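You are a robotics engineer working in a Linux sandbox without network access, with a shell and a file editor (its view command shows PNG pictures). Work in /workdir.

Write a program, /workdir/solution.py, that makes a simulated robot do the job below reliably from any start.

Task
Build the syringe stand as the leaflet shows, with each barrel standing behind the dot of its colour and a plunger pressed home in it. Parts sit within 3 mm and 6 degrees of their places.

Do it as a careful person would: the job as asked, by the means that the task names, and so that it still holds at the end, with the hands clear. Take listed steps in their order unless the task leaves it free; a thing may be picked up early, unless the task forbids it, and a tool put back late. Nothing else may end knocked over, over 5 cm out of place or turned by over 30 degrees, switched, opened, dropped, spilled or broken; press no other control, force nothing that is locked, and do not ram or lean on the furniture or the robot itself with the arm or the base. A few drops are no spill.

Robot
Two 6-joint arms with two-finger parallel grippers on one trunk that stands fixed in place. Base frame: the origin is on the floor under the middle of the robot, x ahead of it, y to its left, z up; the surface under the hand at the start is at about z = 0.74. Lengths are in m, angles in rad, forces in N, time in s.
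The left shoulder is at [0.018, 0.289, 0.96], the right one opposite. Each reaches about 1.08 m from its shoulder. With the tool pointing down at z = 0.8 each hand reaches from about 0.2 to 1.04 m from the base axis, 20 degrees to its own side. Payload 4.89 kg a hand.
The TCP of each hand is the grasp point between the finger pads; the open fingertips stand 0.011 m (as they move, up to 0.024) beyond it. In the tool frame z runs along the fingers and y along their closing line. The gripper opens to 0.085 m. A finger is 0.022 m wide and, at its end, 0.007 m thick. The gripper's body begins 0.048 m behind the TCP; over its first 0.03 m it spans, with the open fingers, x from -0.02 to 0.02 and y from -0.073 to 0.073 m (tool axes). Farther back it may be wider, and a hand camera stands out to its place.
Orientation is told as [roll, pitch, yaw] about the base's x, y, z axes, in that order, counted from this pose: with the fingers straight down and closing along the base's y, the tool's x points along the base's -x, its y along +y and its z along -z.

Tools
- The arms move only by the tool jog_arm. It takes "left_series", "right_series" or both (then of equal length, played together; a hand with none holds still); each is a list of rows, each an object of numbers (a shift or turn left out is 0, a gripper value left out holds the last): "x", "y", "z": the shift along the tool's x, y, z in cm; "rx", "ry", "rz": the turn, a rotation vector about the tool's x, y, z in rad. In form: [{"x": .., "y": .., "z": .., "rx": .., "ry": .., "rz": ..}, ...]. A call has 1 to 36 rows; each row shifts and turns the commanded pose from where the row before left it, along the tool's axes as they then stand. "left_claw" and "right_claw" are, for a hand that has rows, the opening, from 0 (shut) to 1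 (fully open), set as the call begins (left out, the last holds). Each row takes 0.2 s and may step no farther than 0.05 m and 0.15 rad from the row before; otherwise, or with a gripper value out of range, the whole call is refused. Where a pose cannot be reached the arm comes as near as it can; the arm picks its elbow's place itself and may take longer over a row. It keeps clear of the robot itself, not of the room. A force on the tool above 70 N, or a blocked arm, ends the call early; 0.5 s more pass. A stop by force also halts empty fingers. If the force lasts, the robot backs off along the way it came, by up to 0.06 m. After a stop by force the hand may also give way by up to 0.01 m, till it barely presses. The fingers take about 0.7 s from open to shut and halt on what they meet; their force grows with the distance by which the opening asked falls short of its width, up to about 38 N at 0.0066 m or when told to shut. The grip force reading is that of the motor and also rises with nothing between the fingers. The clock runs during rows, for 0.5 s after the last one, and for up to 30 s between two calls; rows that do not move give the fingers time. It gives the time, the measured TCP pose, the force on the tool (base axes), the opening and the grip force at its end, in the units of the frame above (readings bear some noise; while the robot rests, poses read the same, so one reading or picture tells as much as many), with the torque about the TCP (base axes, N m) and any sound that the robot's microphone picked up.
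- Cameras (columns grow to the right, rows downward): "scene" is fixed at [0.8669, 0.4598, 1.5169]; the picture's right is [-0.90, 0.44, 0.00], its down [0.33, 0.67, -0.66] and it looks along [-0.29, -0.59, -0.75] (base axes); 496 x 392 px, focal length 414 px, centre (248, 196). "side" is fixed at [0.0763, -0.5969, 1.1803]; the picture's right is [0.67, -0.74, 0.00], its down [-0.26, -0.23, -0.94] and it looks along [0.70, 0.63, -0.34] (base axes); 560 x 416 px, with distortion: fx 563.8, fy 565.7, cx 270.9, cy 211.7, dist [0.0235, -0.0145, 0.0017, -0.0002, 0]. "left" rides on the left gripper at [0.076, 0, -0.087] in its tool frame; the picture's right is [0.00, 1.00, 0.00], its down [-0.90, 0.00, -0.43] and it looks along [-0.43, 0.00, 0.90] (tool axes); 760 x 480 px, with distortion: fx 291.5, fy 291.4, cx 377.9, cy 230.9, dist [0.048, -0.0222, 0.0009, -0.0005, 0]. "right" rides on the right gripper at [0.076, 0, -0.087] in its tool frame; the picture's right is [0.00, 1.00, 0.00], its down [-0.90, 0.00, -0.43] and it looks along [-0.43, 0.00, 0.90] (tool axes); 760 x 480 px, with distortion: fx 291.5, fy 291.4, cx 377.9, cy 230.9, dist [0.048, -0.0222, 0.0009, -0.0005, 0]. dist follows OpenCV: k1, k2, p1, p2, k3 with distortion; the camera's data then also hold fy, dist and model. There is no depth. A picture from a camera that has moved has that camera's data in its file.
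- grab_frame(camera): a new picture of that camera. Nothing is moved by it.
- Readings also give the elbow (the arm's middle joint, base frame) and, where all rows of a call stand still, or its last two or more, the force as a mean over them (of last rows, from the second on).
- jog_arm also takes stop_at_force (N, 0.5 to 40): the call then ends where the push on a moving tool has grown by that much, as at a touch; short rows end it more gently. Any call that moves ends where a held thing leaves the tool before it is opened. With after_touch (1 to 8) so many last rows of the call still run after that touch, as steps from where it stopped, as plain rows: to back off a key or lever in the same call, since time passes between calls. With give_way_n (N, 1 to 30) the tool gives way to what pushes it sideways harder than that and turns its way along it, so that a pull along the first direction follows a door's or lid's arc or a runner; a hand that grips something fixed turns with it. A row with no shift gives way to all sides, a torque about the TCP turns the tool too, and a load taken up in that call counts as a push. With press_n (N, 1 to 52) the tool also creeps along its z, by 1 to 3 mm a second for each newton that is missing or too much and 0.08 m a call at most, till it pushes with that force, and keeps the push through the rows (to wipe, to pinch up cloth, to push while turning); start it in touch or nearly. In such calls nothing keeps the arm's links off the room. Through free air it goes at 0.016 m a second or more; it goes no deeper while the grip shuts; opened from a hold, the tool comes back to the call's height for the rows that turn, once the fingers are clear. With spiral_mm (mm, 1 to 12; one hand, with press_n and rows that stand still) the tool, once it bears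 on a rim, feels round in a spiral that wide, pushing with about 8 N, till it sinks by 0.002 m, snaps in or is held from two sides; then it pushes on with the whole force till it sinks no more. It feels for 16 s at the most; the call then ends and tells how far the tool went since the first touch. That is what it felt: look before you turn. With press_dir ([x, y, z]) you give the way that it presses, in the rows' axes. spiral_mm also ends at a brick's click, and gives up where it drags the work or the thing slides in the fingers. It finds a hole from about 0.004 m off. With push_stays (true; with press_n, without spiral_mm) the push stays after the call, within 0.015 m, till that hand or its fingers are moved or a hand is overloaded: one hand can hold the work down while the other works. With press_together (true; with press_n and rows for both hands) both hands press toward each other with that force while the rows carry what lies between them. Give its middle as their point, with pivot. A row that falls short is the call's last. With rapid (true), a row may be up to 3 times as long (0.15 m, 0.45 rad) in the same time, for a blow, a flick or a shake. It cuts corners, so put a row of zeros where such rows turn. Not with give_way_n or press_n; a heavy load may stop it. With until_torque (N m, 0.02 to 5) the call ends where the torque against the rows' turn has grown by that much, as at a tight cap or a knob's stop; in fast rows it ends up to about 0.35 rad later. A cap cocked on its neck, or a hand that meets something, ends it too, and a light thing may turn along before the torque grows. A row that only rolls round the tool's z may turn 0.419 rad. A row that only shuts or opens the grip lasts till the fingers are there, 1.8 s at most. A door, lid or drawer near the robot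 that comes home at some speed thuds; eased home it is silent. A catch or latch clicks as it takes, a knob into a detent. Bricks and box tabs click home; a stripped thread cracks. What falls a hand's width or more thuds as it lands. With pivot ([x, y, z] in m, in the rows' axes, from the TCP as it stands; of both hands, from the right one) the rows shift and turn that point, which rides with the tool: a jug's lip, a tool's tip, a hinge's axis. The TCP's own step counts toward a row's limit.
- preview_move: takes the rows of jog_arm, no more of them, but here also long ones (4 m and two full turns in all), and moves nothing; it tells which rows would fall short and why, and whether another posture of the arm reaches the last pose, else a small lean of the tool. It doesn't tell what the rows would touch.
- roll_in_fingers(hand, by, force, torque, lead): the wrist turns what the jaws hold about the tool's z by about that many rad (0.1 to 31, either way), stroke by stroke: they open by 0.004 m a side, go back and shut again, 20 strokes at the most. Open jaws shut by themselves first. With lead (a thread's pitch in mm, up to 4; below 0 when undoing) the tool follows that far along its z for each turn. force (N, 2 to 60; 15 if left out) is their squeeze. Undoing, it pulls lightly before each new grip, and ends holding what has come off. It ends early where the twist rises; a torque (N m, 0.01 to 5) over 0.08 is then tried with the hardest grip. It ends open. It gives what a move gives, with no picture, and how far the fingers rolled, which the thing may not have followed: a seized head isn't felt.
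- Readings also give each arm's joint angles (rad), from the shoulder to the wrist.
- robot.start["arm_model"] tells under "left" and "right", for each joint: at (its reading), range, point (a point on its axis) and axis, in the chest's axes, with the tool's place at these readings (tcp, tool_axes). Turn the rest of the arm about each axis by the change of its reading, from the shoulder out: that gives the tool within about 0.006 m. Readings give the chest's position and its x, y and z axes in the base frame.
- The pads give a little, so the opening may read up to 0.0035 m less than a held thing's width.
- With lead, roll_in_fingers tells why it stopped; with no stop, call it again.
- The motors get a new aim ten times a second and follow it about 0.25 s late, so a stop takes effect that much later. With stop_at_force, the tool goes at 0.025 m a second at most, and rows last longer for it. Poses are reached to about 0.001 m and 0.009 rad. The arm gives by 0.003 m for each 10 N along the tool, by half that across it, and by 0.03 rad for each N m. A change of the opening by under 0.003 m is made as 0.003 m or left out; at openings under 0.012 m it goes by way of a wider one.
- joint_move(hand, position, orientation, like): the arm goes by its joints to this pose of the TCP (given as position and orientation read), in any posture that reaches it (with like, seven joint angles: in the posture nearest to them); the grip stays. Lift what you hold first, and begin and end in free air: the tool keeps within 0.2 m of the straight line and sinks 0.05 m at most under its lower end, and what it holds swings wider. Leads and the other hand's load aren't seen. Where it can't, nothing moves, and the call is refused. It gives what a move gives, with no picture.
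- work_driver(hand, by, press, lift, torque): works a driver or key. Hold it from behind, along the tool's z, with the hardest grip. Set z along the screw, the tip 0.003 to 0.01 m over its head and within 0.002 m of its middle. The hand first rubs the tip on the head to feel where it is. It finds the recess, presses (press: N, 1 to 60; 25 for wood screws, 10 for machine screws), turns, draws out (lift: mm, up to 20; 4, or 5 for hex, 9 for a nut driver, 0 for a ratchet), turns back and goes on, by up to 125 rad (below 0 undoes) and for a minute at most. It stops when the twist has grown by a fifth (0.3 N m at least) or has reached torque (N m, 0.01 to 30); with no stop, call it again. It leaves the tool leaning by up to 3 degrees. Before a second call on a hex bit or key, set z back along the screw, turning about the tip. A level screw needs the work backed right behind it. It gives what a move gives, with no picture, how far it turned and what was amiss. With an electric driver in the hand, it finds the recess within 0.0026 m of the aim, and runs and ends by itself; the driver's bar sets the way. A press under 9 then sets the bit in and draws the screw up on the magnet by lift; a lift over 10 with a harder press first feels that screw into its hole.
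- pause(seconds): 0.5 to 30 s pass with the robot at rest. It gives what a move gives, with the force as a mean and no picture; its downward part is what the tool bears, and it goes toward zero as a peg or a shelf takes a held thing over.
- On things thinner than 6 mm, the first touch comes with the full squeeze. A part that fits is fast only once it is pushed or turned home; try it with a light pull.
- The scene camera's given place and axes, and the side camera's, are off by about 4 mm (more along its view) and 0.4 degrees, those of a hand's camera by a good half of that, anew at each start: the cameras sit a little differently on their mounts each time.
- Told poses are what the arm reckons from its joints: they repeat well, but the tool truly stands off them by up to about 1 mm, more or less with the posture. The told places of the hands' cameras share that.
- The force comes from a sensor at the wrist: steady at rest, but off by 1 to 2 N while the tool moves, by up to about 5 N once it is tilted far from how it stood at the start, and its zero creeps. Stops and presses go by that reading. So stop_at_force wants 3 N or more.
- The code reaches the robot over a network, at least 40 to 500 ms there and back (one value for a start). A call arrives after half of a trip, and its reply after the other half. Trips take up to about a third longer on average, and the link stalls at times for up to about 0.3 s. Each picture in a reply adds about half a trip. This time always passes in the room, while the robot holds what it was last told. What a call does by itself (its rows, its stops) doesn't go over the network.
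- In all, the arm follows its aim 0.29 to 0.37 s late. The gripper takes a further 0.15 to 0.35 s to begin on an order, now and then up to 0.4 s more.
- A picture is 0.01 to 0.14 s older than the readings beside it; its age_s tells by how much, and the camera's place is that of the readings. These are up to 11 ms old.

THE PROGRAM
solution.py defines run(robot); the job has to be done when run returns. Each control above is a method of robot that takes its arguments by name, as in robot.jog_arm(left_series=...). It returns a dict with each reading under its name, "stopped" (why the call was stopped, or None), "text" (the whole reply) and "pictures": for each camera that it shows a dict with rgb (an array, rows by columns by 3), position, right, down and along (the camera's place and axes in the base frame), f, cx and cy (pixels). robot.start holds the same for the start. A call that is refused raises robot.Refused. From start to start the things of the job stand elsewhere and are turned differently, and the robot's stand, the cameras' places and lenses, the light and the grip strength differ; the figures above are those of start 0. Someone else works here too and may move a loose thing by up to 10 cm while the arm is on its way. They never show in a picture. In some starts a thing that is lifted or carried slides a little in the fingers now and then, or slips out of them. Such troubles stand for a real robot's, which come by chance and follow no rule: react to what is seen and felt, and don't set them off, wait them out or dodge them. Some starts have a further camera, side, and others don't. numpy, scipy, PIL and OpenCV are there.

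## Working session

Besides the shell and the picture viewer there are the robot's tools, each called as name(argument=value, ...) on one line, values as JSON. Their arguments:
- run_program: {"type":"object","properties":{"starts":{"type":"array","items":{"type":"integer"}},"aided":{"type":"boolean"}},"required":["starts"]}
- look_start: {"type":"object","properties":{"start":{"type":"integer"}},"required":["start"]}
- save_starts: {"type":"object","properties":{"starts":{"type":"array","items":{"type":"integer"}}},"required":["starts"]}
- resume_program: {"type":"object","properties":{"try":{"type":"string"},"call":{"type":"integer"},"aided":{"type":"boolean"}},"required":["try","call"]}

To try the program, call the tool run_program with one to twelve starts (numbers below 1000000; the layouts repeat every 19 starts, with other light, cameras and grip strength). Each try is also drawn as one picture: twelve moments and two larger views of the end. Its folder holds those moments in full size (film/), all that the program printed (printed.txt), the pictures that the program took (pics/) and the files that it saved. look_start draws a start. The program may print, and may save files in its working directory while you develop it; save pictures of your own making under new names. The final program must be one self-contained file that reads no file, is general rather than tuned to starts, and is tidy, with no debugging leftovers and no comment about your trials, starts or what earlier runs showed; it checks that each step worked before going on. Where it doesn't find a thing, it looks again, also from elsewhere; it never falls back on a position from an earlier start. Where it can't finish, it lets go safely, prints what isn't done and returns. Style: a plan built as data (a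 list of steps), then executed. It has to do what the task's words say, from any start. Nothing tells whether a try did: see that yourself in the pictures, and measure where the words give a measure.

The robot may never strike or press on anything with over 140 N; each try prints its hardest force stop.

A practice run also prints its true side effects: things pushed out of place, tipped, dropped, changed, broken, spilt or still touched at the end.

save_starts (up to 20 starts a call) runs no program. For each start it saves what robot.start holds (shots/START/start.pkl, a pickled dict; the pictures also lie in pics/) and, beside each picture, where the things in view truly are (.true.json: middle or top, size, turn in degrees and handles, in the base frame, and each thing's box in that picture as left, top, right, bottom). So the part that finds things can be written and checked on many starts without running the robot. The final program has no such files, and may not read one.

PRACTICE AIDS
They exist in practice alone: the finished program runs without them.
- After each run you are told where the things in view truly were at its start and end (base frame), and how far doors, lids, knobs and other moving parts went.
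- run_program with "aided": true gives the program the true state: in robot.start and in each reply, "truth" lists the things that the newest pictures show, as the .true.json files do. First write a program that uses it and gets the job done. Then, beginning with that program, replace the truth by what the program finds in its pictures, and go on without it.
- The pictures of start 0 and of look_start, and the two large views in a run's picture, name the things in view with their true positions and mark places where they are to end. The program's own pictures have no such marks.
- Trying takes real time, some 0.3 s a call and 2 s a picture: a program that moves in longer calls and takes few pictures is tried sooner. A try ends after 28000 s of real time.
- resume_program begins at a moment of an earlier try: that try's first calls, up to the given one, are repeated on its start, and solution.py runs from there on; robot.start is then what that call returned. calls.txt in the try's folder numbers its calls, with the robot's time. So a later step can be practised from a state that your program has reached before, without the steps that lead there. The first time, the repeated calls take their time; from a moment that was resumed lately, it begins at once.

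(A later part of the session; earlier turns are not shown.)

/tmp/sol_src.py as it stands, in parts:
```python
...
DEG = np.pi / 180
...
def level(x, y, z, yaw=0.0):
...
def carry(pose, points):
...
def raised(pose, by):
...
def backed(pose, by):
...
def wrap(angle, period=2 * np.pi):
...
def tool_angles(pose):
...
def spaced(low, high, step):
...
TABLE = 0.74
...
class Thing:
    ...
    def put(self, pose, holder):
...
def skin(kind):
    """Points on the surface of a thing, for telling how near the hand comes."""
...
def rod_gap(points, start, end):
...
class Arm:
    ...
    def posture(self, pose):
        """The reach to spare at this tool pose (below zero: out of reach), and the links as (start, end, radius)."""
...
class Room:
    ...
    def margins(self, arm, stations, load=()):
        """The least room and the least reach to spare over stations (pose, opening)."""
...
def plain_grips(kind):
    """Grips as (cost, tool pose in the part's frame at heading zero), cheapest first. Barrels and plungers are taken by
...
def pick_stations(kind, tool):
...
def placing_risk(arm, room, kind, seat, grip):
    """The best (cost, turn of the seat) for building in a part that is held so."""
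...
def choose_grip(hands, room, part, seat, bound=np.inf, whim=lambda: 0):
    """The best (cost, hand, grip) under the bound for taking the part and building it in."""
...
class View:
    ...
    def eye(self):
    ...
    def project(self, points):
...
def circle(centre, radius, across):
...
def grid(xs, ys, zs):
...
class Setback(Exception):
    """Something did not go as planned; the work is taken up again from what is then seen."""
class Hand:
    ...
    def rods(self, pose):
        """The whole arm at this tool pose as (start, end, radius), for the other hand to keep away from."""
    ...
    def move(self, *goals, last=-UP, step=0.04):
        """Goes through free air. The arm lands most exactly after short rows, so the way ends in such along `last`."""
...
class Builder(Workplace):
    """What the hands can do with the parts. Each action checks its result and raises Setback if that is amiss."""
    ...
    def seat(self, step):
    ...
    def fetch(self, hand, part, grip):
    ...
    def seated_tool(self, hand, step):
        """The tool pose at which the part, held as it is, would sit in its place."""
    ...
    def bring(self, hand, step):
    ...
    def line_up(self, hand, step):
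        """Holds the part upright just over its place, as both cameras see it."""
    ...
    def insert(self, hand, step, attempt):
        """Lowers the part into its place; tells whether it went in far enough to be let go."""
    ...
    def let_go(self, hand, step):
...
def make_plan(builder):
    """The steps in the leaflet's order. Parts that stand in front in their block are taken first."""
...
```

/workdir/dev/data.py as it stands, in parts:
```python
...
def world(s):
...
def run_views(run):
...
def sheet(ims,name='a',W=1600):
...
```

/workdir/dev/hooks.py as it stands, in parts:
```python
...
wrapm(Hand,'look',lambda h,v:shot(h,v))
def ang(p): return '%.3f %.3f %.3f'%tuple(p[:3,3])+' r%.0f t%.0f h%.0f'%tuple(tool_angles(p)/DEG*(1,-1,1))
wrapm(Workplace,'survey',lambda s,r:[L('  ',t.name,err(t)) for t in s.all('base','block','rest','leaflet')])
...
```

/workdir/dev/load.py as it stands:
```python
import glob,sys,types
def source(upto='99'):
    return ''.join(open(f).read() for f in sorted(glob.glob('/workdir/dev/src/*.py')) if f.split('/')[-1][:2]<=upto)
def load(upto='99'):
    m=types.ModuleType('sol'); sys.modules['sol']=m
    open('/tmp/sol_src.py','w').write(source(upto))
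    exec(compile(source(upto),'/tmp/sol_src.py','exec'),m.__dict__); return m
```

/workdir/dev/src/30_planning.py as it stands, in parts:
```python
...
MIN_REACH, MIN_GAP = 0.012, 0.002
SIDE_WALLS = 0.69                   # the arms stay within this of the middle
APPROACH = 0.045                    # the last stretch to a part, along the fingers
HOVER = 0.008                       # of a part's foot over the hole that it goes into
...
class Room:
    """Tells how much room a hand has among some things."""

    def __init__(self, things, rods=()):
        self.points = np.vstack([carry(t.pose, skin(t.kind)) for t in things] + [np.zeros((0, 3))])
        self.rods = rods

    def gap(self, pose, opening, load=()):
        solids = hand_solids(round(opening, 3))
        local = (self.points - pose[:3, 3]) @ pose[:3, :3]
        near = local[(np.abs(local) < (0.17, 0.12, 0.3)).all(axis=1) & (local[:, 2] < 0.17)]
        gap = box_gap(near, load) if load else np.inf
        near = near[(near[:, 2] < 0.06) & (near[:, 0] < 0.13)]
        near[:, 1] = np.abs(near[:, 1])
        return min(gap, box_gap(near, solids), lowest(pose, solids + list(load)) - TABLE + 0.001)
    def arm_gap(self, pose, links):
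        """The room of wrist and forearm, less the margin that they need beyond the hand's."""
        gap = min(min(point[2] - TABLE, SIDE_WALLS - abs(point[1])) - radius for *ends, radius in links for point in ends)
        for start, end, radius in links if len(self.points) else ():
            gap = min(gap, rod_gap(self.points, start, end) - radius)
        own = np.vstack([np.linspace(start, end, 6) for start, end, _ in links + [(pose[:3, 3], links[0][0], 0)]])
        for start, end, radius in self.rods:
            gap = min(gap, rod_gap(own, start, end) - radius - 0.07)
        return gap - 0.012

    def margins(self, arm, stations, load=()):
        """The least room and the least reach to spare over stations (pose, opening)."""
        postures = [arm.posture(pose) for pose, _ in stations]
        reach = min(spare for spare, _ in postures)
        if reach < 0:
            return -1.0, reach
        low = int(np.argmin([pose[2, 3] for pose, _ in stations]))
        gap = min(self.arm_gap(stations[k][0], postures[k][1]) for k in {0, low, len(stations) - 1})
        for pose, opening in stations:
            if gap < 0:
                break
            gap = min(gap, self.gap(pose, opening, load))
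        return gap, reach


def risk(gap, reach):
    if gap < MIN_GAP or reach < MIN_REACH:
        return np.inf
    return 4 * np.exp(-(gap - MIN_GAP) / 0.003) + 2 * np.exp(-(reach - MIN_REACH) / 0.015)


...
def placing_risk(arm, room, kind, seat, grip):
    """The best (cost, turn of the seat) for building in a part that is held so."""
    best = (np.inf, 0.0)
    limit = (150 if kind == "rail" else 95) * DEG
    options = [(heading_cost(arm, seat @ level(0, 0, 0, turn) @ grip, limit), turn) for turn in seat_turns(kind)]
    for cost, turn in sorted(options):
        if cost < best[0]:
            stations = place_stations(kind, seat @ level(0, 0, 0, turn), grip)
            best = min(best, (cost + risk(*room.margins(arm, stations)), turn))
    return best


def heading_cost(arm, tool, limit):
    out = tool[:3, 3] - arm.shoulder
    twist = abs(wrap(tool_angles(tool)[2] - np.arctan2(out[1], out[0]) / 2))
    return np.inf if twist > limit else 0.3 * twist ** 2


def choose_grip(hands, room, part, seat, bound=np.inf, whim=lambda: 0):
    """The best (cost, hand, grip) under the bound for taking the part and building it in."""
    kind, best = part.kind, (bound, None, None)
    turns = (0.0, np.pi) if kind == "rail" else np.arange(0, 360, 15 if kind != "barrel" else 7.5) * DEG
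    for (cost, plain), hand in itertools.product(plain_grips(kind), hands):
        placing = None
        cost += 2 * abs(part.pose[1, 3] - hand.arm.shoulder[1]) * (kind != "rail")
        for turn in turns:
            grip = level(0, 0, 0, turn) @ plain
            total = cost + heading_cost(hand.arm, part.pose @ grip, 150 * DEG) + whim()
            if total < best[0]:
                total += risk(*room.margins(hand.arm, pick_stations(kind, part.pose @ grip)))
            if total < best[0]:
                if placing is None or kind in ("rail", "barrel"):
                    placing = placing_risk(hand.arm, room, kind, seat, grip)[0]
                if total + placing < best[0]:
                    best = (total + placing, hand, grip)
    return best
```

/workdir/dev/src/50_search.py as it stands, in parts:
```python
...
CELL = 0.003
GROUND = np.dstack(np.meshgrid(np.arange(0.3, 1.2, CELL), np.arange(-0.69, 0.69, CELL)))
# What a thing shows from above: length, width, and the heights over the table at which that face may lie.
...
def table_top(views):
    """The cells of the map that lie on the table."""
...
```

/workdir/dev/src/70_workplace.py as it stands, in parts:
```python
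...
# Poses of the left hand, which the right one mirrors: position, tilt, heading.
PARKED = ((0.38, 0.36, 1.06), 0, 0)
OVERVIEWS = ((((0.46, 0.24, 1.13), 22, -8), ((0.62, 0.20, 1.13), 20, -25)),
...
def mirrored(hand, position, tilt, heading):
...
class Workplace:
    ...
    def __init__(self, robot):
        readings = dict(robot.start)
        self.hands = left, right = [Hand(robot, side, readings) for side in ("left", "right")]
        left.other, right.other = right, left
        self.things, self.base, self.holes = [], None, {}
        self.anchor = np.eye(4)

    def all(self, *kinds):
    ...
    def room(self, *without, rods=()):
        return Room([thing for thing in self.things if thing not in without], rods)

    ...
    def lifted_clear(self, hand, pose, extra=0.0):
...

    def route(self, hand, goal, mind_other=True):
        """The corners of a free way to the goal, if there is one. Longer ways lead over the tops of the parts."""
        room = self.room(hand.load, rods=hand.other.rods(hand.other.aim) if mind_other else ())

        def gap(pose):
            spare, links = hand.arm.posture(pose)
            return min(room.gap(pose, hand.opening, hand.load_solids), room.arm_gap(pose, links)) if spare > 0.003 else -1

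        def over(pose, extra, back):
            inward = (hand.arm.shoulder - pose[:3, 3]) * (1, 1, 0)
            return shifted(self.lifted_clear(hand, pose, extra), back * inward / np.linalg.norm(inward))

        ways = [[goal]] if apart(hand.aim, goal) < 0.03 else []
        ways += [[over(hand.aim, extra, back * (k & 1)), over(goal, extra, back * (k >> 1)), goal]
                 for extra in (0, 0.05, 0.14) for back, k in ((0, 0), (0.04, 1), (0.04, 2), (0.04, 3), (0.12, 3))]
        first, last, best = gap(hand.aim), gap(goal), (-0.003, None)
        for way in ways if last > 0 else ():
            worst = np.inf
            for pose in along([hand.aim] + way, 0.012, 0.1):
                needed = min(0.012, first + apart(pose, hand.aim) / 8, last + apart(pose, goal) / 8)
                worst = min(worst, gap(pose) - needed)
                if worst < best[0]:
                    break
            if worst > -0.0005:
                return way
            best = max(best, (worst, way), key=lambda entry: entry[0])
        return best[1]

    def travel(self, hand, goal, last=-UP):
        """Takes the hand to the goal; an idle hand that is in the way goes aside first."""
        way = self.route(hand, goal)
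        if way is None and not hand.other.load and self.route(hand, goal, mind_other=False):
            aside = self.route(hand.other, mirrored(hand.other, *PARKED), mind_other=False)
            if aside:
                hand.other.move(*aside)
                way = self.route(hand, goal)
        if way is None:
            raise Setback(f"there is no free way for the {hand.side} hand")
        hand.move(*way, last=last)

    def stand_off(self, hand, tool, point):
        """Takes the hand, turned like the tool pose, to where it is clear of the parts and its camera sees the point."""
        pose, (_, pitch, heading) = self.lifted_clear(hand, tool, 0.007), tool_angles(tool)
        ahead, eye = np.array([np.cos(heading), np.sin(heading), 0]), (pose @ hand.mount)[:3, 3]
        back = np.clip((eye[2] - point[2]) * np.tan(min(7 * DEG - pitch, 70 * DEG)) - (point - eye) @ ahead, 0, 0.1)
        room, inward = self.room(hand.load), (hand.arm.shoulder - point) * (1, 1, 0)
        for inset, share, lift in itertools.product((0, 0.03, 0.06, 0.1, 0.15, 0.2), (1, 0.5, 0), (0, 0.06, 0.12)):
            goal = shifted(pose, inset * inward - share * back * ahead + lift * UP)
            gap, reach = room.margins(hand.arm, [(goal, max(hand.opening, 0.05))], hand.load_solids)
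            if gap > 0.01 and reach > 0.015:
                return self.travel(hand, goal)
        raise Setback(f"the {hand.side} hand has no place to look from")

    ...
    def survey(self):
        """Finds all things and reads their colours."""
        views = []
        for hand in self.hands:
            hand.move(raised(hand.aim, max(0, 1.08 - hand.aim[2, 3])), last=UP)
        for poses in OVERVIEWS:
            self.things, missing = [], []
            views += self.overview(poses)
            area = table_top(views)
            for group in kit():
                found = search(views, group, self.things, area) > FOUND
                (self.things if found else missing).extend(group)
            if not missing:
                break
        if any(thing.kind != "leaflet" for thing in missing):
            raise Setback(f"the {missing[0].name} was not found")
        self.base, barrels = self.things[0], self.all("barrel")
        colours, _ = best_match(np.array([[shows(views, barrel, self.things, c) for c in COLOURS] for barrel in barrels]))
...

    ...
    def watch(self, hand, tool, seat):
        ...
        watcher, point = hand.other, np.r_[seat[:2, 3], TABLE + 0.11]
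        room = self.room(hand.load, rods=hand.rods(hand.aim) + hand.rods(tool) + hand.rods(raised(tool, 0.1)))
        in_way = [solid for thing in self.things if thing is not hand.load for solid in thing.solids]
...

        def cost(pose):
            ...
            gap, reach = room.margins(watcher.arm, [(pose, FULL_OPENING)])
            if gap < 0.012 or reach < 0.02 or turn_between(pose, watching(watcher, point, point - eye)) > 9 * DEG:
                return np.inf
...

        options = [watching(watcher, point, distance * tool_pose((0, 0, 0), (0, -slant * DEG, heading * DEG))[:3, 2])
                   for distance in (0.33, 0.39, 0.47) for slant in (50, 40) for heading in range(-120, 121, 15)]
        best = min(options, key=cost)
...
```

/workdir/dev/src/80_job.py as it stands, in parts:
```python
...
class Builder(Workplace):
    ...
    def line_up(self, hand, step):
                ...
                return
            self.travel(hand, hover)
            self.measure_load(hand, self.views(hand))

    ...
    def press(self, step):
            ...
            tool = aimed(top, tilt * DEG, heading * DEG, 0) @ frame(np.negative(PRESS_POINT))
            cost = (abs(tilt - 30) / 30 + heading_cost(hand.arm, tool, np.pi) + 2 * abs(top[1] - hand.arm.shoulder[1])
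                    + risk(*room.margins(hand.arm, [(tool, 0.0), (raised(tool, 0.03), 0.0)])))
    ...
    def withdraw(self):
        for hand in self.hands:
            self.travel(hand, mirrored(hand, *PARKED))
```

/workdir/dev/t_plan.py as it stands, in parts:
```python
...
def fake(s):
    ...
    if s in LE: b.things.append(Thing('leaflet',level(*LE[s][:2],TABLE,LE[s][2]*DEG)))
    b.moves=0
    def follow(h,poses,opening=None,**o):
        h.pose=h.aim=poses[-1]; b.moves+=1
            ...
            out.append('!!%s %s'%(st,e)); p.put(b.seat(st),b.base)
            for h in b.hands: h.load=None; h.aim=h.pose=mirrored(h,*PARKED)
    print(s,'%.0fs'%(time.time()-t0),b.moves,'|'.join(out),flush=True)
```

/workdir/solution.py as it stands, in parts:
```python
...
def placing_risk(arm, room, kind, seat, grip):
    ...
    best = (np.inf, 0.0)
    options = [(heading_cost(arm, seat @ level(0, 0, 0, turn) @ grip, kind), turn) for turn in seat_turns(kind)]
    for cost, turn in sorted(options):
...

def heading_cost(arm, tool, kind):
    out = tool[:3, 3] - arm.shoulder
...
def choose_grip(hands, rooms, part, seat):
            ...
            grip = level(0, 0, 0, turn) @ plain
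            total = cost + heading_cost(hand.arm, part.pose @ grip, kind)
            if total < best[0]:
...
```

```bash
cd /workdir/dev; python - <<'E'
p='src/30_planning.py'; s=open(p).read()
s=s.replace('''SIDE_WALLS = 0.69                   # the arms stay within this of the middle
''','')
s=s.replace('''    """Tells how much room a hand has among some things."""

    def __init__(self, things, rods=()):
        self.points = np.vstack([carry(t.pose, skin(t.kind)) for t in things] + [np.zeros((0, 3))])
        self.rods = rods
''','''    """Tells how much room a hand has among some things, between two side bounds and beside the other arm's rods."""

    def __init__(self, things, sides, rods):
        self.points = np.vstack([carry(t.pose, skin(t.kind)) for t in things] + [np.zeros((0, 3))])
        self.sides, self.rods = sides, rods
''')
s=s.replace('''        gap = min(min(point[2] - TABLE, SIDE_WALLS - abs(point[1])) - radius for *ends, radius in links for point in ends)
''','''        gap = min(min(z - TABLE, y - self.sides[0], self.sides[1] - y) - radius for *ends, radius in links for _, y, z in ends)
''')
s=s.replace('''        low = int(np.argmin([pose[2, 3] for pose, _ in stations]))
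        gap = min(self.arm_gap(stations[k][0], postures[k][1]) for k in {0, low, len(stations) - 1})
        for pose, opening in stations:
            if gap < 0:
                break
            gap = min(gap, self.gap(pose, opening, load))
        return gap, reach
''','''        gap = np.inf
        for pose, opening in stations:
            gap = min(gap, self.gap(pose, opening, load)) if gap > 0 else gap
        for (pose, _), (_, links) in zip(stations, postures):
            gap = min(gap, self.arm_gap(pose, links)) if gap > 0 else gap
        return gap, reach
''')
old=s[s.index("def heading_cost"):s.index("def choose_grip")]
s=s.replace(old,'''def heading_cost(arm, tool, limit):
    """Against a twisted wrist, and against one that crosses to the other arm's side."""
    out = tool[:3, 3] - arm.shoulder
    twist = abs(wrap(tool_angles(tool)[2] - np.arctan2(out[1], out[0]) / 2))
    crossing = max(0, -np.sign(arm.shoulder[1]) * backed(tool, arm.tool)[1, 3] - 0.03)
    return np.inf if twist > limit else 0.3 * twist ** 2 + 60 * crossing ** 2


''')
open(p,'w').write(s)
p='src/50_search.py'; s=open(p).read()
s=s.replace("np.arange(-0.69, 0.69, CELL)","np.arange(-0.78, 0.78, CELL)")
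open(p,'w').write(s)
p='src/70_workplace.py'; s=open(p).read()
s=s.replace("PARKED = ((0.38, 0.36, 1.06), 0, 0)","PARKED = (((0.38, 0.36, 1.06), 0, 0), ((0.66, 0.42, 1.1), 0, -10), ((0.24, 0.42, 1.06), -10, 20))")
s=s.replace("        self.anchor = np.eye(4)\n","        self.sides, self.anchor = (-0.65, 0.65), np.eye(4)\n")
s=s.replace("not in without], rods)","not in without], self.sides, rods)")
s=s.replace("            area = table_top(views)\n            for group","            area = table_top(views)\n            self.sides = GROUND[area > 0, 1].min() - 0.05, GROUND[area > 0, 1].max() + 0.02\n            for group")
old=s[s.index("    def route("):s.index("        def gap(pose):")]
s=s.replace(old,'''    def route(self, hand, goal, other_at):
        """The corners of a free way to the goal, if there is one. Longer ways lead over the tops of the parts."""
        room = self.room(hand.load, rods=hand.other.rods(other_at))

''')
old=s[s.index("        way = self.route(hand, goal)\n"):s.index("        if way is None:\n            raise")]
s=s.replace(old,'''        other, way = hand.other, self.route(hand, goal, hand.other.aim)
        for place in (mirrored(other, *pose) for pose in PARKED if not other.load):
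            if way is None and (aside := self.route(other, place, hand.aim)) and (way := self.route(hand, goal, place)):
                other.move(*aside)
''')
s=s.replace("for distance in (0.33, 0.39, 0.47) for slant in (50, 40) for heading in range(-120, 121, 15)]","for distance in (0.33, 0.39, 0.47) for slant in (50, 38) for heading in range(-150, 151, 15)]")
open(p,'w').write(s)
p='src/80_job.py'; s=open(p).read()
s=s.replace("mirrored(hand, *PARKED))","mirrored(hand, *PARKED[0]))")
open(p,'w').write(s)
p='t_plan.py'; s=open(p).read()
s=s.replace("*PARKED)","*PARKED[0])").replace("    b.moves=0\n","    b.moves=0; yc=np.mean([t.pose[1,3] for t in b.all('block')]); b.sides=(yc-.70,yc+.65)\n")
open(p,'w').write(s)
E
cat > t_x.py <<'E'
from data import *
for s in range(4,14):
    V,H=run_views(f'014_start{s}'); a=table_top(V); th=world(s); print(s,np.round([GROUND[a>0,0].min(),GROUND[a>0,0].max(),GROUND[a>0,1].min(),GROUND[a>0,1].max(),np.mean([t.pose[1,3] for t in th if t.kind=='block'])],2))
E
python t_x.py; (python t_plan.py 0 1 2 3 4 5 6 7 8 9 > /tmp/p1.txt & python t_plan.py 10 11 12 13 14 15 16 17 18 > /tmp/p2.txt; wait); cat /tmp/p1.txt /tmp/p2.txt
```

```text
4 [ 0.57  1.2  -0.66  0.65  0.  ]
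5 [ 0.47  1.18 -0.55  0.75  0.08]
6 [ 0.43  1.13 -0.7   0.6  -0.09]
7 [ 0.48  1.18 -0.6   0.7   0.04]
8 [ 0.43  1.13 -0.6   0.7   0.03]
9 [ 0.62  1.2  -0.76  0.55 -0.09]
10 [ 0.52  1.2  -0.71  0.61 -0.03]
11 [ 0.57  1.2  -0.71  0.6  -0.04]
12 [ 0.61  1.2  -0.65  0.66  0.01]
13 [ 0.62  1.2  -0.6   0.7   0.07]
0 32s 181 r1.6 t30 24>12 w-102/33|l1.8 t30 -18>12 w93/39|r1.6 t-0 95>102 w-102/70|l3.0 t45 27>-78 w78/59|r2.9 t45 84>-18 w-87/39|l5.0 t45 -146>19 w86/39|r4.9 t40 24>12 w-102/33|r2.2 t50 9>12 w-87/39|r2.2 t50 9>12 w-87/43|l2.3 t50 -3>-48 w108/33|l2.4 t50 -3>-48 w108/36
1 32s 177 r1.9 t30 14>-13 w-77/39|l1.4 t30 -6>17 w73/39|l1.4 t-0 -105>-73 w118/39|l2.4 t50 39>-28 w103/33|r3.6 t45 104>17 w-107/33|l4.8 t40 -6>17 w73/39|r5.2 t40 14>17 w-107/33|r2.5 t50 14>17 w-92/39|r2.5 t50 14>17 w-92/43|l2.1 t50 -6>-43 w88/39|l2.2 t50 -6>-43 w88/41
2 29s 171 r1.8 t30 19>15 w-105/33|l1.5 t30 11>15 w75/39|l1.2 t-0 -82>-75 w75/74|l2.7 t50 56>-30 w105/33|r2.9 t45 64>15 w-120/33|!!build in the yellow barrel the right hand has no place to watch from|r5.1 t40 -26>15 w-105/33|r2.4 t50 4>15 w-90/39|r2.3 t50 4>15 w-90/43|l2.2 t50 11>-45 w90/39|l2.2 t50 -4>-45 w90/41
3 29s 168 r2.0 t10 28>41 w-86/39|l1.5 t10 -13>-4 w94/39|l1.6 t-0 66>-94 w139/39|l2.5 t50 32>-49 w49/71|r3.9 t50 13>71 w-71/64|!!build in the yellow barrel the right hand has no place to watch from|r5.4 t40 28>-4 w-101/33|r2.6 t50 13>56 w-86/39|r2.6 t50 13>-4 w-86/39|l2.2 t50 32>-4 w94/39|l2.2 t50 2>-4 w94/43|!!press the plunger there is no free way for the left hand
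4 27s 176 r1.5 t30 14>21 w-111/33|l1.6 t30 -1>21 w69/39|l1.8 t15 -96>-69 w114/39|l2.6 t50 44>-24 w99/33|r3.2 t45 81>-1 w-89/39|l4.9 t40 -1>21 w69/39|r5.0 t40 14>21 w-96/39|r2.3 t50 -1>21 w-96/39|r2.3 t50 -1>21 w-96/43|l2.2 t50 -1>-39 w114/33|l2.3 t50 -1>-39 w114/36
5 33s 178 r1.8 t30 -13>4 w-109/33|l1.4 t30 12>4 w101/33|l1.4 t-0 -96>-86 w131/39|l2.7 t50 57>-41 w101/33|r3.4 t45 2>109 w-109/55|l4.0 t40 -123>49 w56/47|r5.2 t40 -13>4 w-109/33|r2.5 t50 17>4 w-94/39|r2.4 t50 2>4 w-94/43|l2.2 t50 12>4 w86/39|l2.2 t50 -3>4 w86/43
6 37s 177 r1.5 t20 4>-0 w-120/33|l1.9 t30 -13>15 w105/33|l1.3 t-0 -84>-90 w135/39|l2.9 t45 32>-45 w105/33|r2.8 t50 64>-45 w-75/39|l4.4 t40 -110>-97 w97/53|r4.9 t40 19>-0 w-90/39|r2.3 t50 -26>-0 w-90/43|r2.1 t50 4>0 w-90/46|l2.5 t50 2>-60 w120/33|l2.6 t50 -13>-0 w90/39
7 32s 172 r1.7 t30 -22>15 w-105/33|l1.6 t30 25>15 w90/39|l1.2 t-0 60>-75 w75/67|l2.8 t45 25>-75 w75/65|r2.8 t45 68>15 w-120/33|!!build in the yellow barrel there is no free way for the right hand|r5.1 t40 -22>15 w-105/33|r2.4 t50 8>15 w-90/39|r2.3 t50 8>15 w-90/43|l2.2 t50 10>-45 w90/39|l2.2 t50 -5>-45 w90/41
8 33s 169 r1.8 t10 24>9 w-84/39|l1.5 t30 -8>9 w111/33|l1.1 t-0 -83>-81 w126/39|l2.6 t50 37>-36 w96/33|r3.7 t35 31>106 w-106/51|!!build in the yellow barrel there is no free way for the right hand|r5.1 t40 24>9 w-99/33|r2.5 t50 -21>9 w-84/39|r2.4 t50 -6>9 w-84/43|l2.2 t50 7>-51 w111/33|l2.3 t50 -23>-51 w111/36
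9 34s 178 r1.5 t20 19>-2 w-73/39|l1.9 t20 -3>-2 w92/39|r2.2 t-0 -69>88 w-133/39|l3.1 t45 57>-47 w107/33|r3.0 t55 34>88 w-88/83|l5.6 t40 12>-2 w92/39|r4.9 t40 34>-2 w-88/39|r2.2 t50 4>-2 w-88/43|r2.2 t50 4>-2 w-88/46|l2.5 t45 -3>-17 w92/39|l2.5 t50 -3>-2 w77/43
10 33s 179 r1.5 t30 -2>1 w-106/33|l1.6 t30 9>1 w104/33|l1.4 t-0 -88>-89 w89/65|l2.9 t50 39>-59 w104/33|r3.0 t45 88>1 w-106/33|l4.9 t40 9>1 w104/33|r4.9 t40 -2>1 w-106/33|r2.3 t50 13>1 w-91/39|r2.2 t50 -2>1 w-91/43|l2.3 t50 -6>1 w89/39|l2.4 t50 -6>1 w89/43
11 32s 176 r1.6 t30 -22>1 w-76/39|l1.6 t30 -16>1 w89/39|l2.7 t30 -75>-89 w119/33|l2.7 t50 29>-44 w104/33|r2.7 t45 68>1 w-91/39|l5.0 t40 -16>1 w89/39|r4.9 t40 -22>1 w-91/39|r2.3 t50 8>1 w-91/39|r2.2 t50 8>1 w-91/43|l2.4 t50 -1>1 w89/39|l2.5 t50 -16>1 w89/43
12 26s 176 r1.5 t30 -2>6 w-81/39|l1.5 t30 -7>6 w69/39|l3.2 t30 -62>-84 w99/33|l2.6 t50 38>-39 w99/33|r3.2 t45 88>6 w-81/39|l4.9 t40 -7>6 w69/39|r5.0 t40 -2>6 w-81/39|r2.4 t50 13>6 w-81/39|r2.2 t50 -2>6 w-81/43|l2.2 t50 -7>6 w69/39|l2.3 t50 -7>6 w69/42
13 26s 176 r1.8 t30 -1>26 w-101/33|l1.5 t30 -29>26 w64/39|l2.1 t15 -98>-64 w124/39|l2.3 t50 16>-19 w94/33|r3.2 t50 81>19 w-108/33|l5.0 t40 -29>26 w49/47|r5.2 t40 -1>26 w-101/33|r2.5 t50 14>26 w-86/39|r2.5 t50 14>26 w-86/43|l2.1 t50 1>-34 w109/33|l2.2 t50 1>-34 w109/36
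14 32s 172 r1.8 t30 -1>-3 w-102/33|l1.3 t30 -4>-3 w93/39|l1.5 t-0 67>-93 w138/39|l2.5 t50 41>-48 w93/33|r3.7 t50 14>102 w-102/61|!!build in the yellow barrel the right hand has no place to watch from|r5.4 t40 -1>-3 w-102/33|r2.6 t50 14>57 w-87/39|r2.5 t50 14>-3 w-87/39|l2.1 t50 11>-3 w108/33|l2.1 t50 -4>-3 w108/36
15 35s 172 r1.9 t10 8>32 w-92/39|l1.6 t30 24>2 w103/33|l1.1 t-0 -77>-88 w88/63|l2.9 t45 46>-66 w66/59|r3.5 t45 23>107 w-107/54|!!build in the yellow barrel there is no free way for the right hand|r5.1 t40 8>2 w-107/33|r2.5 t50 8>2 w-107/33|r2.4 t50 8>2 w-107/37|l2.4 t50 39>2 w88/39|l2.3 t50 9>2 w88/43
16 35s 176 r1.6 t20 7>15 w-120/33|l1.9 t30 8>-0 w105/33|l1.2 t-0 -102>-75 w105/39|l3.0 t45 53>-30 w105/33|r2.7 t50 67>0 w-75/39|l4.0 t40 -74>-68 w68/60|r4.9 t40 -8>15 w-90/39|r2.4 t50 -23>15 w-90/43|r2.2 t50 -8>15 w-90/46|l2.4 t50 -7>-45 w120/33|l2.4 t50 -7>-45 w120/36
17 31s 134 CAL there is no free way for the right hand|CAL there is no free way for the right hand|CAL there is no free way for the right hand|CAL there is no free way for the right hand|CAL there is no free way for the right hand|!!build in the post there is no free way for the right hand|l2.0 t20 -5>-22 w97/39|!!build in the rail there is no free way for the right hand|!!build in the blue barrel there is no free way for the right hand|!!build in the red barrel there is no free way for the right hand|l4.2 t40 -42>-105 w105/56|!!build in the green barrel there is no free way for the right hand|r2.1 t50 1>38 w-113/33|r2.0 t50 1>38 w-113/36|l2.5 t50 -5>-22 w82/39|l2.5 t50 -5>-22 w82/43|!!press the plunger there is no free way for the right hand
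18 28s 161 r1.5 t30 -4>9 w-99/33|l1.7 t20 -6>-21 w126/33|!!build in the rail there is no free way for the left hand|l2.6 t45 24>-21 w111/33|r2.4 t50 41>-21 w-84/39|l4.3 t40 -126>-81 w81/60|!!build in the green barrel there is no free way for the left hand|r2.2 t50 -4>24 w-84/39|r2.1 t50 -4>24 w-84/43|l2.3 t50 -6>-36 w81/39|l2.4 t50 -6>-36 w81/41
```

```bash
cd /workdir/dev; cat > t_x.py <<'E'
from data import *
ims=[]
for s in (9,5,6):
    V,H=run_views(f'014_start{s}'); a=table_top(V); ye=GROUND[a>0,1].max(); v=V[0]; im=v.rgb.clip(0,255).astype(np.uint8).copy()
    for k,d in enumerate((0,.1,.2,.3)):
        P=v.project(grid(spaced(.3,1.2,.02),[ye+d],[0.]))
        for p in P: cv2.circle(im,tuple(map(int,p)),1,[(255,0,0),(0,255,0),(0,0,255),(255,255,0)][k],-1)
    ims.append(cv2.resize(im[0:200,380:630],None,fx=2,fy=2))
sheet(ims,'a',1500)
E
python t_x.py
```

```text
(no output)
```

View /workdir/view/a.png

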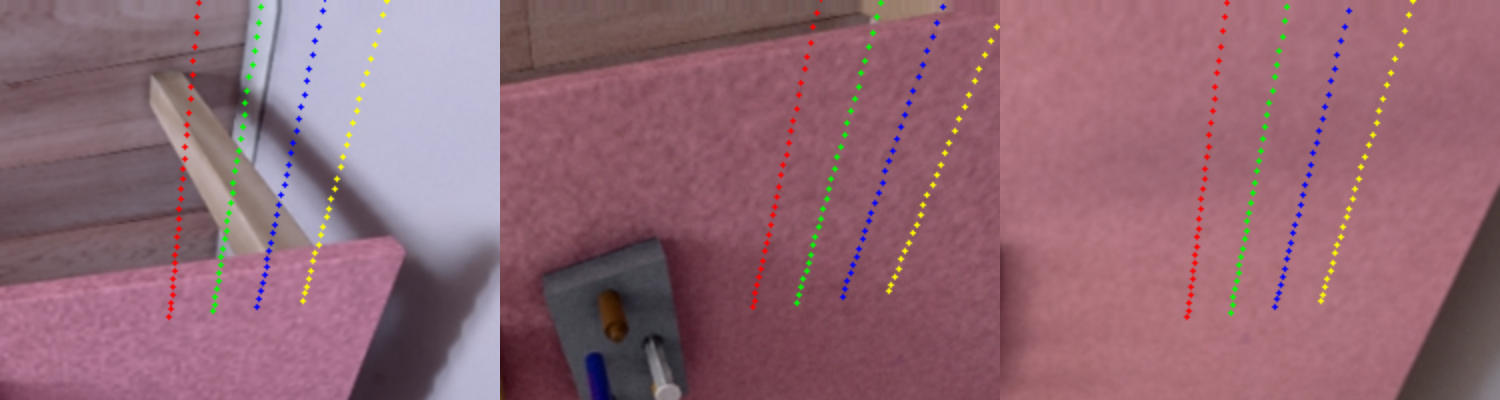

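```bash
cd /workdir/dev; python - <<'E'
p='src/30_planning.py'; s=open(p).read()
old=s[s.index("        own = np.vstack"):s.index("        return gap - 0.012")]
s=s.replace(old,'''        own = [(np.linspace(start, end, 8), radius) for start, end, radius in links + [(pose[:3, 3], links[0][0], 0.07)]]
        for (points, thickness), (start, end, radius) in itertools.product(own, self.rods):
            gap = min(gap, rod_gap(points, start, end) - radius - thickness)
''')
s=s.replace("return np.inf if twist > limit else 0.3 * twist ** 2 + 60 * crossing ** 2","return 0.3 * twist ** 2 + 60 * crossing ** 2 + 4 * (twist > limit)")
s=s.replace("def heading_cost(arm, tool, limit):","def heading_cost(arm, tool, kind):").replace("4 * (twist > limit)",'4 * (twist > (150 if kind == "rail" else 95) * DEG)')
s=s.replace('''    limit = (150 if kind == "rail" else 95) * DEG
''','').replace("@ grip, limit), turn)","@ grip, kind), turn)").replace("part.pose @ grip, 150 * DEG)","part.pose @ grip, kind)")
open(p,'w').write(s)
p='src/70_workplace.py'; s=open(p).read()
s=s.replace("GROUND[area > 0, 1].min() - 0.05, GROUND[area > 0, 1].max() + 0.02","GROUND[area > 0, 1].min() - 0.08, GROUND[area > 0, 1].max() + 0.08")
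s=s.replace("if gap < 0.012 or reach < 0.02 or","if gap < 0.02 or reach < 0.02 or")
open(p,'w').write(s)
p='src/80_job.py'; s=open(p).read()
s=s.replace("heading_cost(hand.arm, tool, np.pi)",'heading_cost(hand.arm, tool, "plunger")')
s=s.replace('''            self.travel(hand, hover)
            self.measure_load''','''            watching_from = hand.other.aim
            self.travel(hand, hover)
            if hand.other.aim is not watching_from:
                raise Setback("the watching hand had to make way")
            self.measure_load''')
open(p,'w').write(s)
p='t_plan.py'; s=open(p).read()
s=s.replace("(yc-.70,yc+.65)","(yc-.73,yc+.73)")
open(p,'w').write(s)
E
(python t_plan.py 0 1 2 3 4 5 6 7 8 9 > /tmp/p1.txt & python t_plan.py 10 11 12 13 14 15 16 17 18 > /tmp/p2.txt; wait); cat /tmp/p1.txt /tmp/p2.txt | awk -F'|' '{o=substr($1,1,12); for(i=1;i<=NF;i++) if((i>=3&&i<=7)||$i~/!!|CAL/) o=o"|"$i; print o}'
```

```text
0 28s 175 r1|r1.6 t-0 95>102 w-147/39|!!build in the blue barrel the watching hand had to make way|r2.9 t45 84>-18 w-87/39|l5.3 t40 27>12 w93/39|r4.9 t40 24>12 w-102/39
1 30s 176 r1|l1.4 t-0 -105>-73 w118/39|l2.4 t50 39>-28 w88/39|r3.7 t50 96>10 w-85/39|l4.8 t40 -6>17 w73/39|r5.2 t40 14>17 w-92/39
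2 27s 177 r1|l1.2 t-0 -82>-75 w90/47|l2.7 t50 56>-30 w105/33|r2.9 t45 64>15 w-120/33|l4.8 t40 11>15 w75/39|r5.1 t40 -26>15 w-90/39
3 26s 178 r2|l1.6 t-0 66>-94 w139/39|l2.5 t50 32>-49 w79/39|r3.9 t50 13>71 w-86/39|l4.7 t40 -13>-4 w94/39|r5.4 t40 28>-4 w-86/39
4 27s 176 r1|l1.8 t15 -96>-69 w114/39|l2.6 t50 44>-24 w84/39|r3.2 t45 81>-1 w-89/39|l4.9 t40 -1>21 w69/39|r5.0 t40 14>21 w-96/39
5 32s 166 r1|l1.4 t-0 -96>-86 w131/39|l2.7 t50 57>-41 w86/39|!!build in the red barrel the watching hand had to make way|!!build in the yellow barrel the right hand has no place to watch from|r5.2 t40 -13>4 w-94/39
6 34s 173 r1|l1.3 t-0 -84>-90 w135/39|l2.9 t45 32>-45 w120/33|r2.8 t50 64>-45 w-75/39|!!build in the yellow barrel the watching hand had to make way|r4.9 t40 19>-0 w-90/39
7 33s 169 r1|l1.2 t-0 60>-75 w90/47|l2.8 t45 25>-75 w120/33|r2.8 t45 68>15 w-120/33|!!build in the yellow barrel the right hand has no place to watch from|r5.1 t40 -22>15 w-90/39
8 34s 174 r1|l1.1 t-0 -83>-81 w126/39|l2.6 t50 37>-36 w111/33|r3.7 t35 31>106 w-91/39|l4.8 t40 -8>9 w111/33|r5.1 t40 24>9 w-84/39
9 33s 173 r1|r2.2 t-0 -69>88 w-133/39|l3.1 t45 57>-47 w122/33|r3.0 t55 34>88 w-88/39|!!build in the yellow barrel the watching hand had to make way|r4.9 t40 34>-2 w-88/39
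10 31s 178 r|l1.4 t-0 -88>-89 w119/39|l2.9 t50 39>-59 w89/39|r3.0 t45 88>1 w-91/39|l4.9 t40 9>1 w89/39|r4.9 t40 -2>1 w-91/39
11 31s 176 r|l2.7 t30 -75>-89 w104/39|l2.7 t50 29>-44 w104/33|r2.7 t45 68>1 w-91/39|l5.0 t40 -16>1 w89/39|r4.9 t40 -22>1 w-91/39
12 26s 176 r|l3.2 t30 -62>-84 w114/33|l2.6 t50 38>-39 w84/39|r3.2 t45 88>6 w-81/39|l4.9 t40 -7>6 w69/39|r5.0 t40 -2>6 w-81/39
13 25s 173 r|l2.1 t15 -98>-64 w124/39|l2.3 t50 16>-19 w79/39|r3.2 t50 81>19 w-108/33|l5.0 t40 -29>26 w49/47|r5.2 t40 -1>26 w-101/39
14 30s 170 r|l1.5 t-0 67>-93 w138/39|l2.5 t50 41>-48 w108/33|r3.7 t50 14>102 w-87/39|!!build in the yellow barrel there is no free way for the right hand|r5.4 t40 -1>-3 w-102/39
15 33s 166 r|l1.1 t-0 -77>-88 w133/39|l2.9 t45 46>-66 w110/33|!!build in the red barrel the watching hand had to make way|!!build in the yellow barrel the right hand has no place to watch from|r5.1 t40 8>2 w-92/39
16 35s 175 r|l1.2 t-0 -102>-75 w105/39|l3.0 t45 53>-30 w120/33|r2.7 t50 67>0 w-75/39|l3.3 t45 -82>-75 w120/33|r4.9 t40 -8>15 w-90/39
17 33s 170 r|r1.0 t-0 79>68 w-113/39|r3.5 t45 40>68 w-113/33|!!build in the red barrel the watching hand had to make way|!!build in the yellow barrel the watching hand had to make way|r4.8 t40 -14>-22 w-83/39
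18 30s 176 r|l1.0 t-0 -76>-66 w96/39|l2.6 t45 24>-21 w111/33|r2.4 t50 41>-21 w-84/39|l4.8 t35 69>-66 w96/39|r4.8 t40 -4>24 w-84/39
```

```bash
cd /workdir/dev; cat > t_x.py <<'E'
from t_plan import *
import traceback
def ang(p): return '%.3f %.3f %.3f'%tuple(p[:3,3])+' r%.0f t%.0f h%.0f'%tuple(tool_angles(p)/DEG*(1,-1,1))
for s in map(int,sys.argv[1:]):
    b=fake(s)
    for st in make_plan(b)[:7]:
        p=st.part; b.kind=p.kind
        try:
            c,h,g=choose_grip(b.hands,b.room(p),p,b.seat(st)); pk=ang(p.pose@g); p0=p.pose
            def travel(hand,goal,last=None): b.g=(hand,goal,hand.aim,hand.other.aim); Builder.travel(b,hand,goal)
            b.travel=travel
            b.fetch(h,p,g); b.bring(h,st); b.line_up(h,st); b.insert(h,st,0); b.let_go(h,st)
        except Setback as e:
            print(s,st,e,'| cost %.1f'%c,h.side,'pick',pk,'place',ang(b.seated_tool(h,st))); h,goal,a,o=b.g; print('   ',h.side,ang(a),'->',ang(goal),'other',ang(o))
            r=b.room(h.load,rods=h.other.rods(o))
            print('    ',['%.3f %.4f %.4f'%(h.arm.posture(q)[0],r.gap(q,h.opening,h.load_solids),r.arm_gap(q,h.arm.posture(q)[1])) for q in(a,goal)])
            if p.colour=='yellow':
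                for k in(90,-90):
                    for c,pl in plain_grips('barrel')[:5]:
                        g=level(0,0,0,k*DEG)@pl
                        if abs(tool_angles(p0@g)[2])<1.5: print('       ',ang(p0@g),np.round(b.room(p).margins(b.hands[0].arm,pick_stations('barrel',p0@g)),4),np.round(placing_risk(b.hands[0].arm,b.room(p),'barrel',b.seat(st),g),1))
            p.put(b.seat(st),b.base)
            for h in b.hands: h.load=None; h.aim=h.pose=mirrored(h,*PARKED[0])
E
python t_x.py 0 5 7 > /tmp/p1.txt & python t_x.py 9 14 17 > /tmp/p2.txt; wait; cat /tmp/p1.txt /tmp/p2.txt
```

```text
0 build in the blue barrel the watching hand had to make way | cost 3.0 left pick 0.678 0.179 0.840 r-0 t45 h27 place 0.771 -0.140 0.840 r-0 t45 h-78
    left 0.751 -0.042 1.000 r-0 t45 h-78 -> 0.771 -0.140 0.929 r-0 t45 h-78 other 0.652 -0.220 1.044 r0 t40 h30
     ['0.180 0.0790 0.0555', '0.129 0.0083 0.0269']
5 build in the red barrel the watching hand had to make way | cost 3.4 right pick 0.733 -0.192 0.840 r0 t45 h2 place 0.713 0.140 0.840 r0 t45 h109
    right 0.745 0.045 1.000 r0 t45 h109 -> 0.713 0.140 0.929 r0 t45 h109 other 0.571 0.146 1.045 r0 t40 h0
     ['0.092 0.0558 0.0546', '0.102 0.0083 0.0280']
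5 build in the yellow barrel the right hand has no place to watch from | cost 4.0 left pick 0.721 0.362 0.837 r0 t40 h-93 place 0.712 0.094 0.837 r-0 t40 h79
    left 0.721 0.362 0.884 r0 t40 h-93 -> 0.693 -0.004 0.997 r-0 t40 h79 other 0.380 -0.360 1.060 r0 t-0 h0
     ['0.232 0.0181 0.1189', '0.045 0.0475 0.2008']
        0.712 0.352 0.843 r-0 t50 h12 [0.0033 0.116 ] [2.6 0. ]
        0.712 0.352 0.840 r0 t45 h12 [0.0043 0.1263] [2.8 0. ]
        0.711 0.352 0.844 r-0 t55 h12 [0.0022 0.108 ] [2.3 0. ]
        0.713 0.352 0.837 r-0 t40 h12 [0.0051 0.1398] [2.9 0. ]
        0.714 0.353 0.833 r0 t35 h12 [0.0054 0.156 ] [2.9 0. ]
7 build in the yellow barrel the right hand has no place to watch from | cost 4.4 left pick 0.717 0.334 0.837 r0 t40 h-95 place 0.754 0.049 0.837 r0 t40 h75
    left 0.717 0.334 0.884 r-0 t40 h-95 -> 0.741 0.001 0.997 r0 t40 h75 other 0.691 0.087 0.875 r0 t45 h15
     ['0.234 0.0181 0.0966', '0.028 0.0590 -0.0103']
        0.708 0.323 0.843 r-0 t50 h25 [0.0033 0.1487] [2.7 0. ]
        0.709 0.323 0.840 r0 t45 h25 [0.0043 0.156 ] [2.9 0. ]
        0.708 0.322 0.844 r-0 t55 h25 [0.0022 0.144 ] [2.3 0. ]
        0.710 0.323 0.837 r0 t40 h25 [0.0051 0.1663] [2.9 0. ]
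        0.710 0.324 0.833 r0 t35 h25 [0.0054 0.1792] [2.9 0. ]
9 build in the yellow barrel the watching hand had to make way | cost 4.2 left pick 0.832 0.196 0.840 r0 t45 h-70 place 0.878 -0.110 0.840 r0 t45 h-85
    left 0.869 -0.011 1.000 r0 t45 h-85 -> 0.878 -0.110 0.929 r0 t45 h-85 other 0.758 -0.187 1.044 r0 t40 h30
     ['0.067 0.0451 0.0613', '0.035 0.0082 0.0292']
        0.826 0.186 0.843 r-0 t50 h12 [0.0033 0.2535] [3.  3.1]
        0.826 0.186 0.840 r0 t45 h12 [0.0043 0.2466] [3.3 3.1]
        0.825 0.186 0.844 r-0 t55 h12 [0.0022 0.2561] [2.7 3.1]
        0.827 0.186 0.837 r-0 t40 h12 [0.0051 0.2369] [3.4 3.1]
        0.828 0.187 0.833 r0 t35 h12 [0.0054 0.2252] [3.5 3.1]
14 build in the yellow barrel there is no free way for the right hand | cost 4.6 left pick 0.735 0.384 0.837 r0 t40 h-4 place 0.791 0.123 0.837 r-0 t40 h-3
    right 0.813 0.113 0.872 r0 t50 h102 -> 0.800 -0.064 1.083 r-0 t40 h90 other 0.692 0.128 0.997 r-0 t40 h-3
     ['0.058 0.0168 0.0182', '0.096 0.3184 0.0845']
        0.733 0.384 0.843 r-0 t50 h-4 [0.0033 0.118 ] [2.6 0. ]
        0.734 0.384 0.840 r0 t45 h-4 [0.0043 0.1304] [2.8 0. ]
        0.733 0.384 0.844 r-0 t55 h-4 [0.0022 0.108 ] [2.3 0. ]
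        0.735 0.384 0.837 r0 t40 h-4 [0.0051 0.146 ] [2.9 0. ]
        0.736 0.384 0.833 r0 t35 h-4 [0.0054 0.1643] [2.9 0. ]
17 build in the red barrel the watching hand had to make way | cost 2.6 right pick 0.703 -0.386 0.844 r0 t55 h-14 place 0.706 -0.200 0.844 r0 t55 h68
    right 0.669 -0.293 1.004 r0 t55 h68 -> 0.706 -0.200 0.933 r0 t55 h68 other 0.611 -0.093 1.045 r-0 t40 h-45
     ['0.207 0.0892 0.0598', '0.219 0.0083 0.0296']
17 build in the yellow barrel the watching hand had to make way | cost 3.5 left pick 0.752 0.194 0.840 r0 t45 h-50 place 0.730 -0.141 0.840 r0 t45 h-112
    left 0.768 -0.048 1.000 r0 t45 h-112 -> 0.730 -0.141 0.929 r0 t45 h-112 other 0.589 -0.149 1.045 r0 t40 h0
     ['0.060 0.0456 0.0587', '0.076 0.0082 0.0295']
        0.751 0.181 0.843 r-0 t50 h40 [0.0033 0.2605] [2.7 3.1]
        0.751 0.182 0.840 r0 t45 h40 [0.0043 0.2568] [3.  3.1]
        0.750 0.181 0.844 r0 t55 h40 [0.0022 0.2622] [2.3 3.1]
        0.752 0.182 0.837 r0 t40 h40 [0.0051 0.2516] [3.1 3.1]
        0.752 0.183 0.833 r-0 t35 h40 [0.0054 0.2453] [3.1 3.1]
```

```bash
cd /workdir/dev; python - <<'E'
p='src/30_planning.py'; s=open(p).read()
s=s.replace("return 0.3 * twist ** 2 + 60 * crossing ** 2 + 4 * (twist > (150 if kind == \"rail\" else 95) * DEG)","return (0.3 if kind == \"rail\" else 0.8) * twist ** 2 + 60 * crossing ** 2 + 4 * (twist > (150 if kind == \"rail\" else 95) * DEG)")
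s=s.replace("return 4 * np.exp(-(gap - MIN_GAP) / 0.003)","return 3 * np.exp(-(gap - MIN_GAP) / 0.0025)")
open(p,'w').write(s)
p='src/70_workplace.py'; s=open(p).read()
s=s.replace("rods=hand.rods(hand.aim) + hand.rods(tool) + hand.rods(raised(tool, 0.1)))","rods=[rod for pose in (hand.aim, tool, raised(tool, 0.09), self.lifted_clear(hand, tool))\n                                          for rod in hand.rods(pose)])")
s=s.replace('''        """Takes the hand, turned like the tool pose, to where it is clear of the parts and its camera sees the point."""
''','''        """Takes the hand, turned like the tool pose, to where it is clear of the parts and its camera sees the point."""
        if hand.other.aim[2, 3] < 1.0 and not hand.other.load:
            self.park(hand.other)
''')
s=s.replace('''    def stand_off(''','''    def park(self, hand):
        self.travel(hand, mirrored(hand, *PARKED[0]))

    def stand_off(''')
open(p,'w').write(s)
p='src/80_job.py'; s=open(p).read()
s=s.replace("self.travel(hand, mirrored(hand, *PARKED[0]))","self.park(hand)")
open(p,'w').write(s)
E
(python t_plan.py 0 1 2 3 4 5 6 7 8 9 > /tmp/p1.txt & python t_plan.py 10 11 12 13 14 15 16 17 18 > /tmp/p2.txt; wait); cat /tmp/p1.txt /tmp/p2.txt | awk -F'|' '{o=substr($1,1,12); for(i=1;i<=NF;i++) if((i>=4&&i<=7)||$i~/!!|CAL/) o=o"|"$i; print o}'
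```

```text
0 23s 173 r1|l3.0 t45 27>-78 w93/39|!!build in the red barrel there is no free way for the left hand|l4.2 t40 27>12 w93/39|r3.5 t40 24>12 w-102/39
1 23s 176 r1|l2.0 t50 24>-43 w88/39|r3.8 t50 -1>92 w-92/39|l3.5 t40 -6>17 w73/39|r3.7 t40 14>17 w-92/39
2 21s 177 r1|l2.5 t45 33>-52 w82/39|r2.7 t50 56>8 w-83/39|l3.6 t40 11>15 w75/39|r3.9 t40 -26>15 w-90/39
3 24s 176 r1|l2.2 t50 32>-49 w79/39|r3.2 t50 13>71 w-86/39|l3.3 t40 -13>-4 w94/39|r4.1 t40 28>-4 w-86/39
4 23s 177 r0|l2.2 t50 29>-39 w84/39|r3.3 t45 74>-9 w-81/39|l3.7 t40 -1>21 w69/39|r3.6 t40 14>21 w-96/39
5 27s 176 r1|l2.6 t50 42>-56 w86/39|r3.6 t50 -28>79 w-79/39|l3.4 t40 12>4 w101/39|r3.9 t40 -13>4 w-94/39
6 26s 177 r1|l2.6 t45 32>-45 w105/39|r3.1 t45 11>82 w-97/39|l4.0 t40 -13>-0 w90/39|r3.5 t40 19>-0 w-90/39
7 24s 179 r1|l2.8 t50 32>-67 w82/39|r2.6 t50 60>7 w-83/39|l3.7 t40 25>15 w90/39|r3.8 t40 -22>15 w-90/39
8 26s 176 r1|l2.2 t50 22>-51 w81/39|r4.1 t35 31>106 w-91/39|l3.5 t40 -8>9 w96/39|r3.7 t40 24>9 w-84/39
9 29s 179 r0|l3.3 t45 42>-62 w107/39|r3.1 t45 26>80 w-95/39|l4.3 t40 12>-2 w92/39|r3.7 t40 34>-2 w-88/39
10 24s 179 r|l2.8 t50 39>-59 w89/39|r3.2 t50 -17>76 w-91/39|l3.6 t40 9>1 w89/39|r3.5 t40 -2>1 w-91/39
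11 23s 177 r|l2.4 t50 29>-44 w89/39|r2.5 t50 60>-7 w-84/39|l3.7 t40 -16>1 w89/39|r3.7 t40 -22>1 w-91/39
12 23s 177 r|l2.3 t50 38>-39 w84/39|r3.5 t50 80>-1 w-74/39|l3.5 t40 -7>6 w69/39|r3.6 t40 -2>6 w-81/39
13 24s 176 r|l1.7 t50 16>-19 w79/39|r3.3 t50 74>11 w-86/39|l3.9 t40 -29>26 w49/47|r3.8 t40 -1>26 w-101/39
14 27s 177 r|l2.3 t50 41>-48 w78/39|r3.4 t50 -16>72 w-87/39|l3.2 t40 -4>-3 w93/39|r4.1 t40 -1>-3 w-102/39
15 27s 178 r|l3.0 t45 46>-66 w96/39|r3.3 t50 -7>77 w-92/39|l3.6 t40 24>2 w103/39|r3.8 t40 8>2 w-92/39
16 25s 179 r|l2.7 t50 23>-60 w90/39|r2.4 t45 52>-15 w-90/39|l3.7 t45 -74>-67 w97/39|r3.5 t40 -8>15 w-90/39
17 26s 178 r|r3.1 t50 32>60 w-90/39|r2.3 t50 -22>60 w-90/39|l4.1 t45 -42>-104 w89/39|r3.6 t40 -14>-22 w-83/39
18 23s 171 r|l2.1 t50 16>-29 w103/39|r2.1 t50 41>-21 w-84/39|!!build in the yellow barrel there is no free way for the right hand|r3.4 t40 -4>24 w-84/39
```

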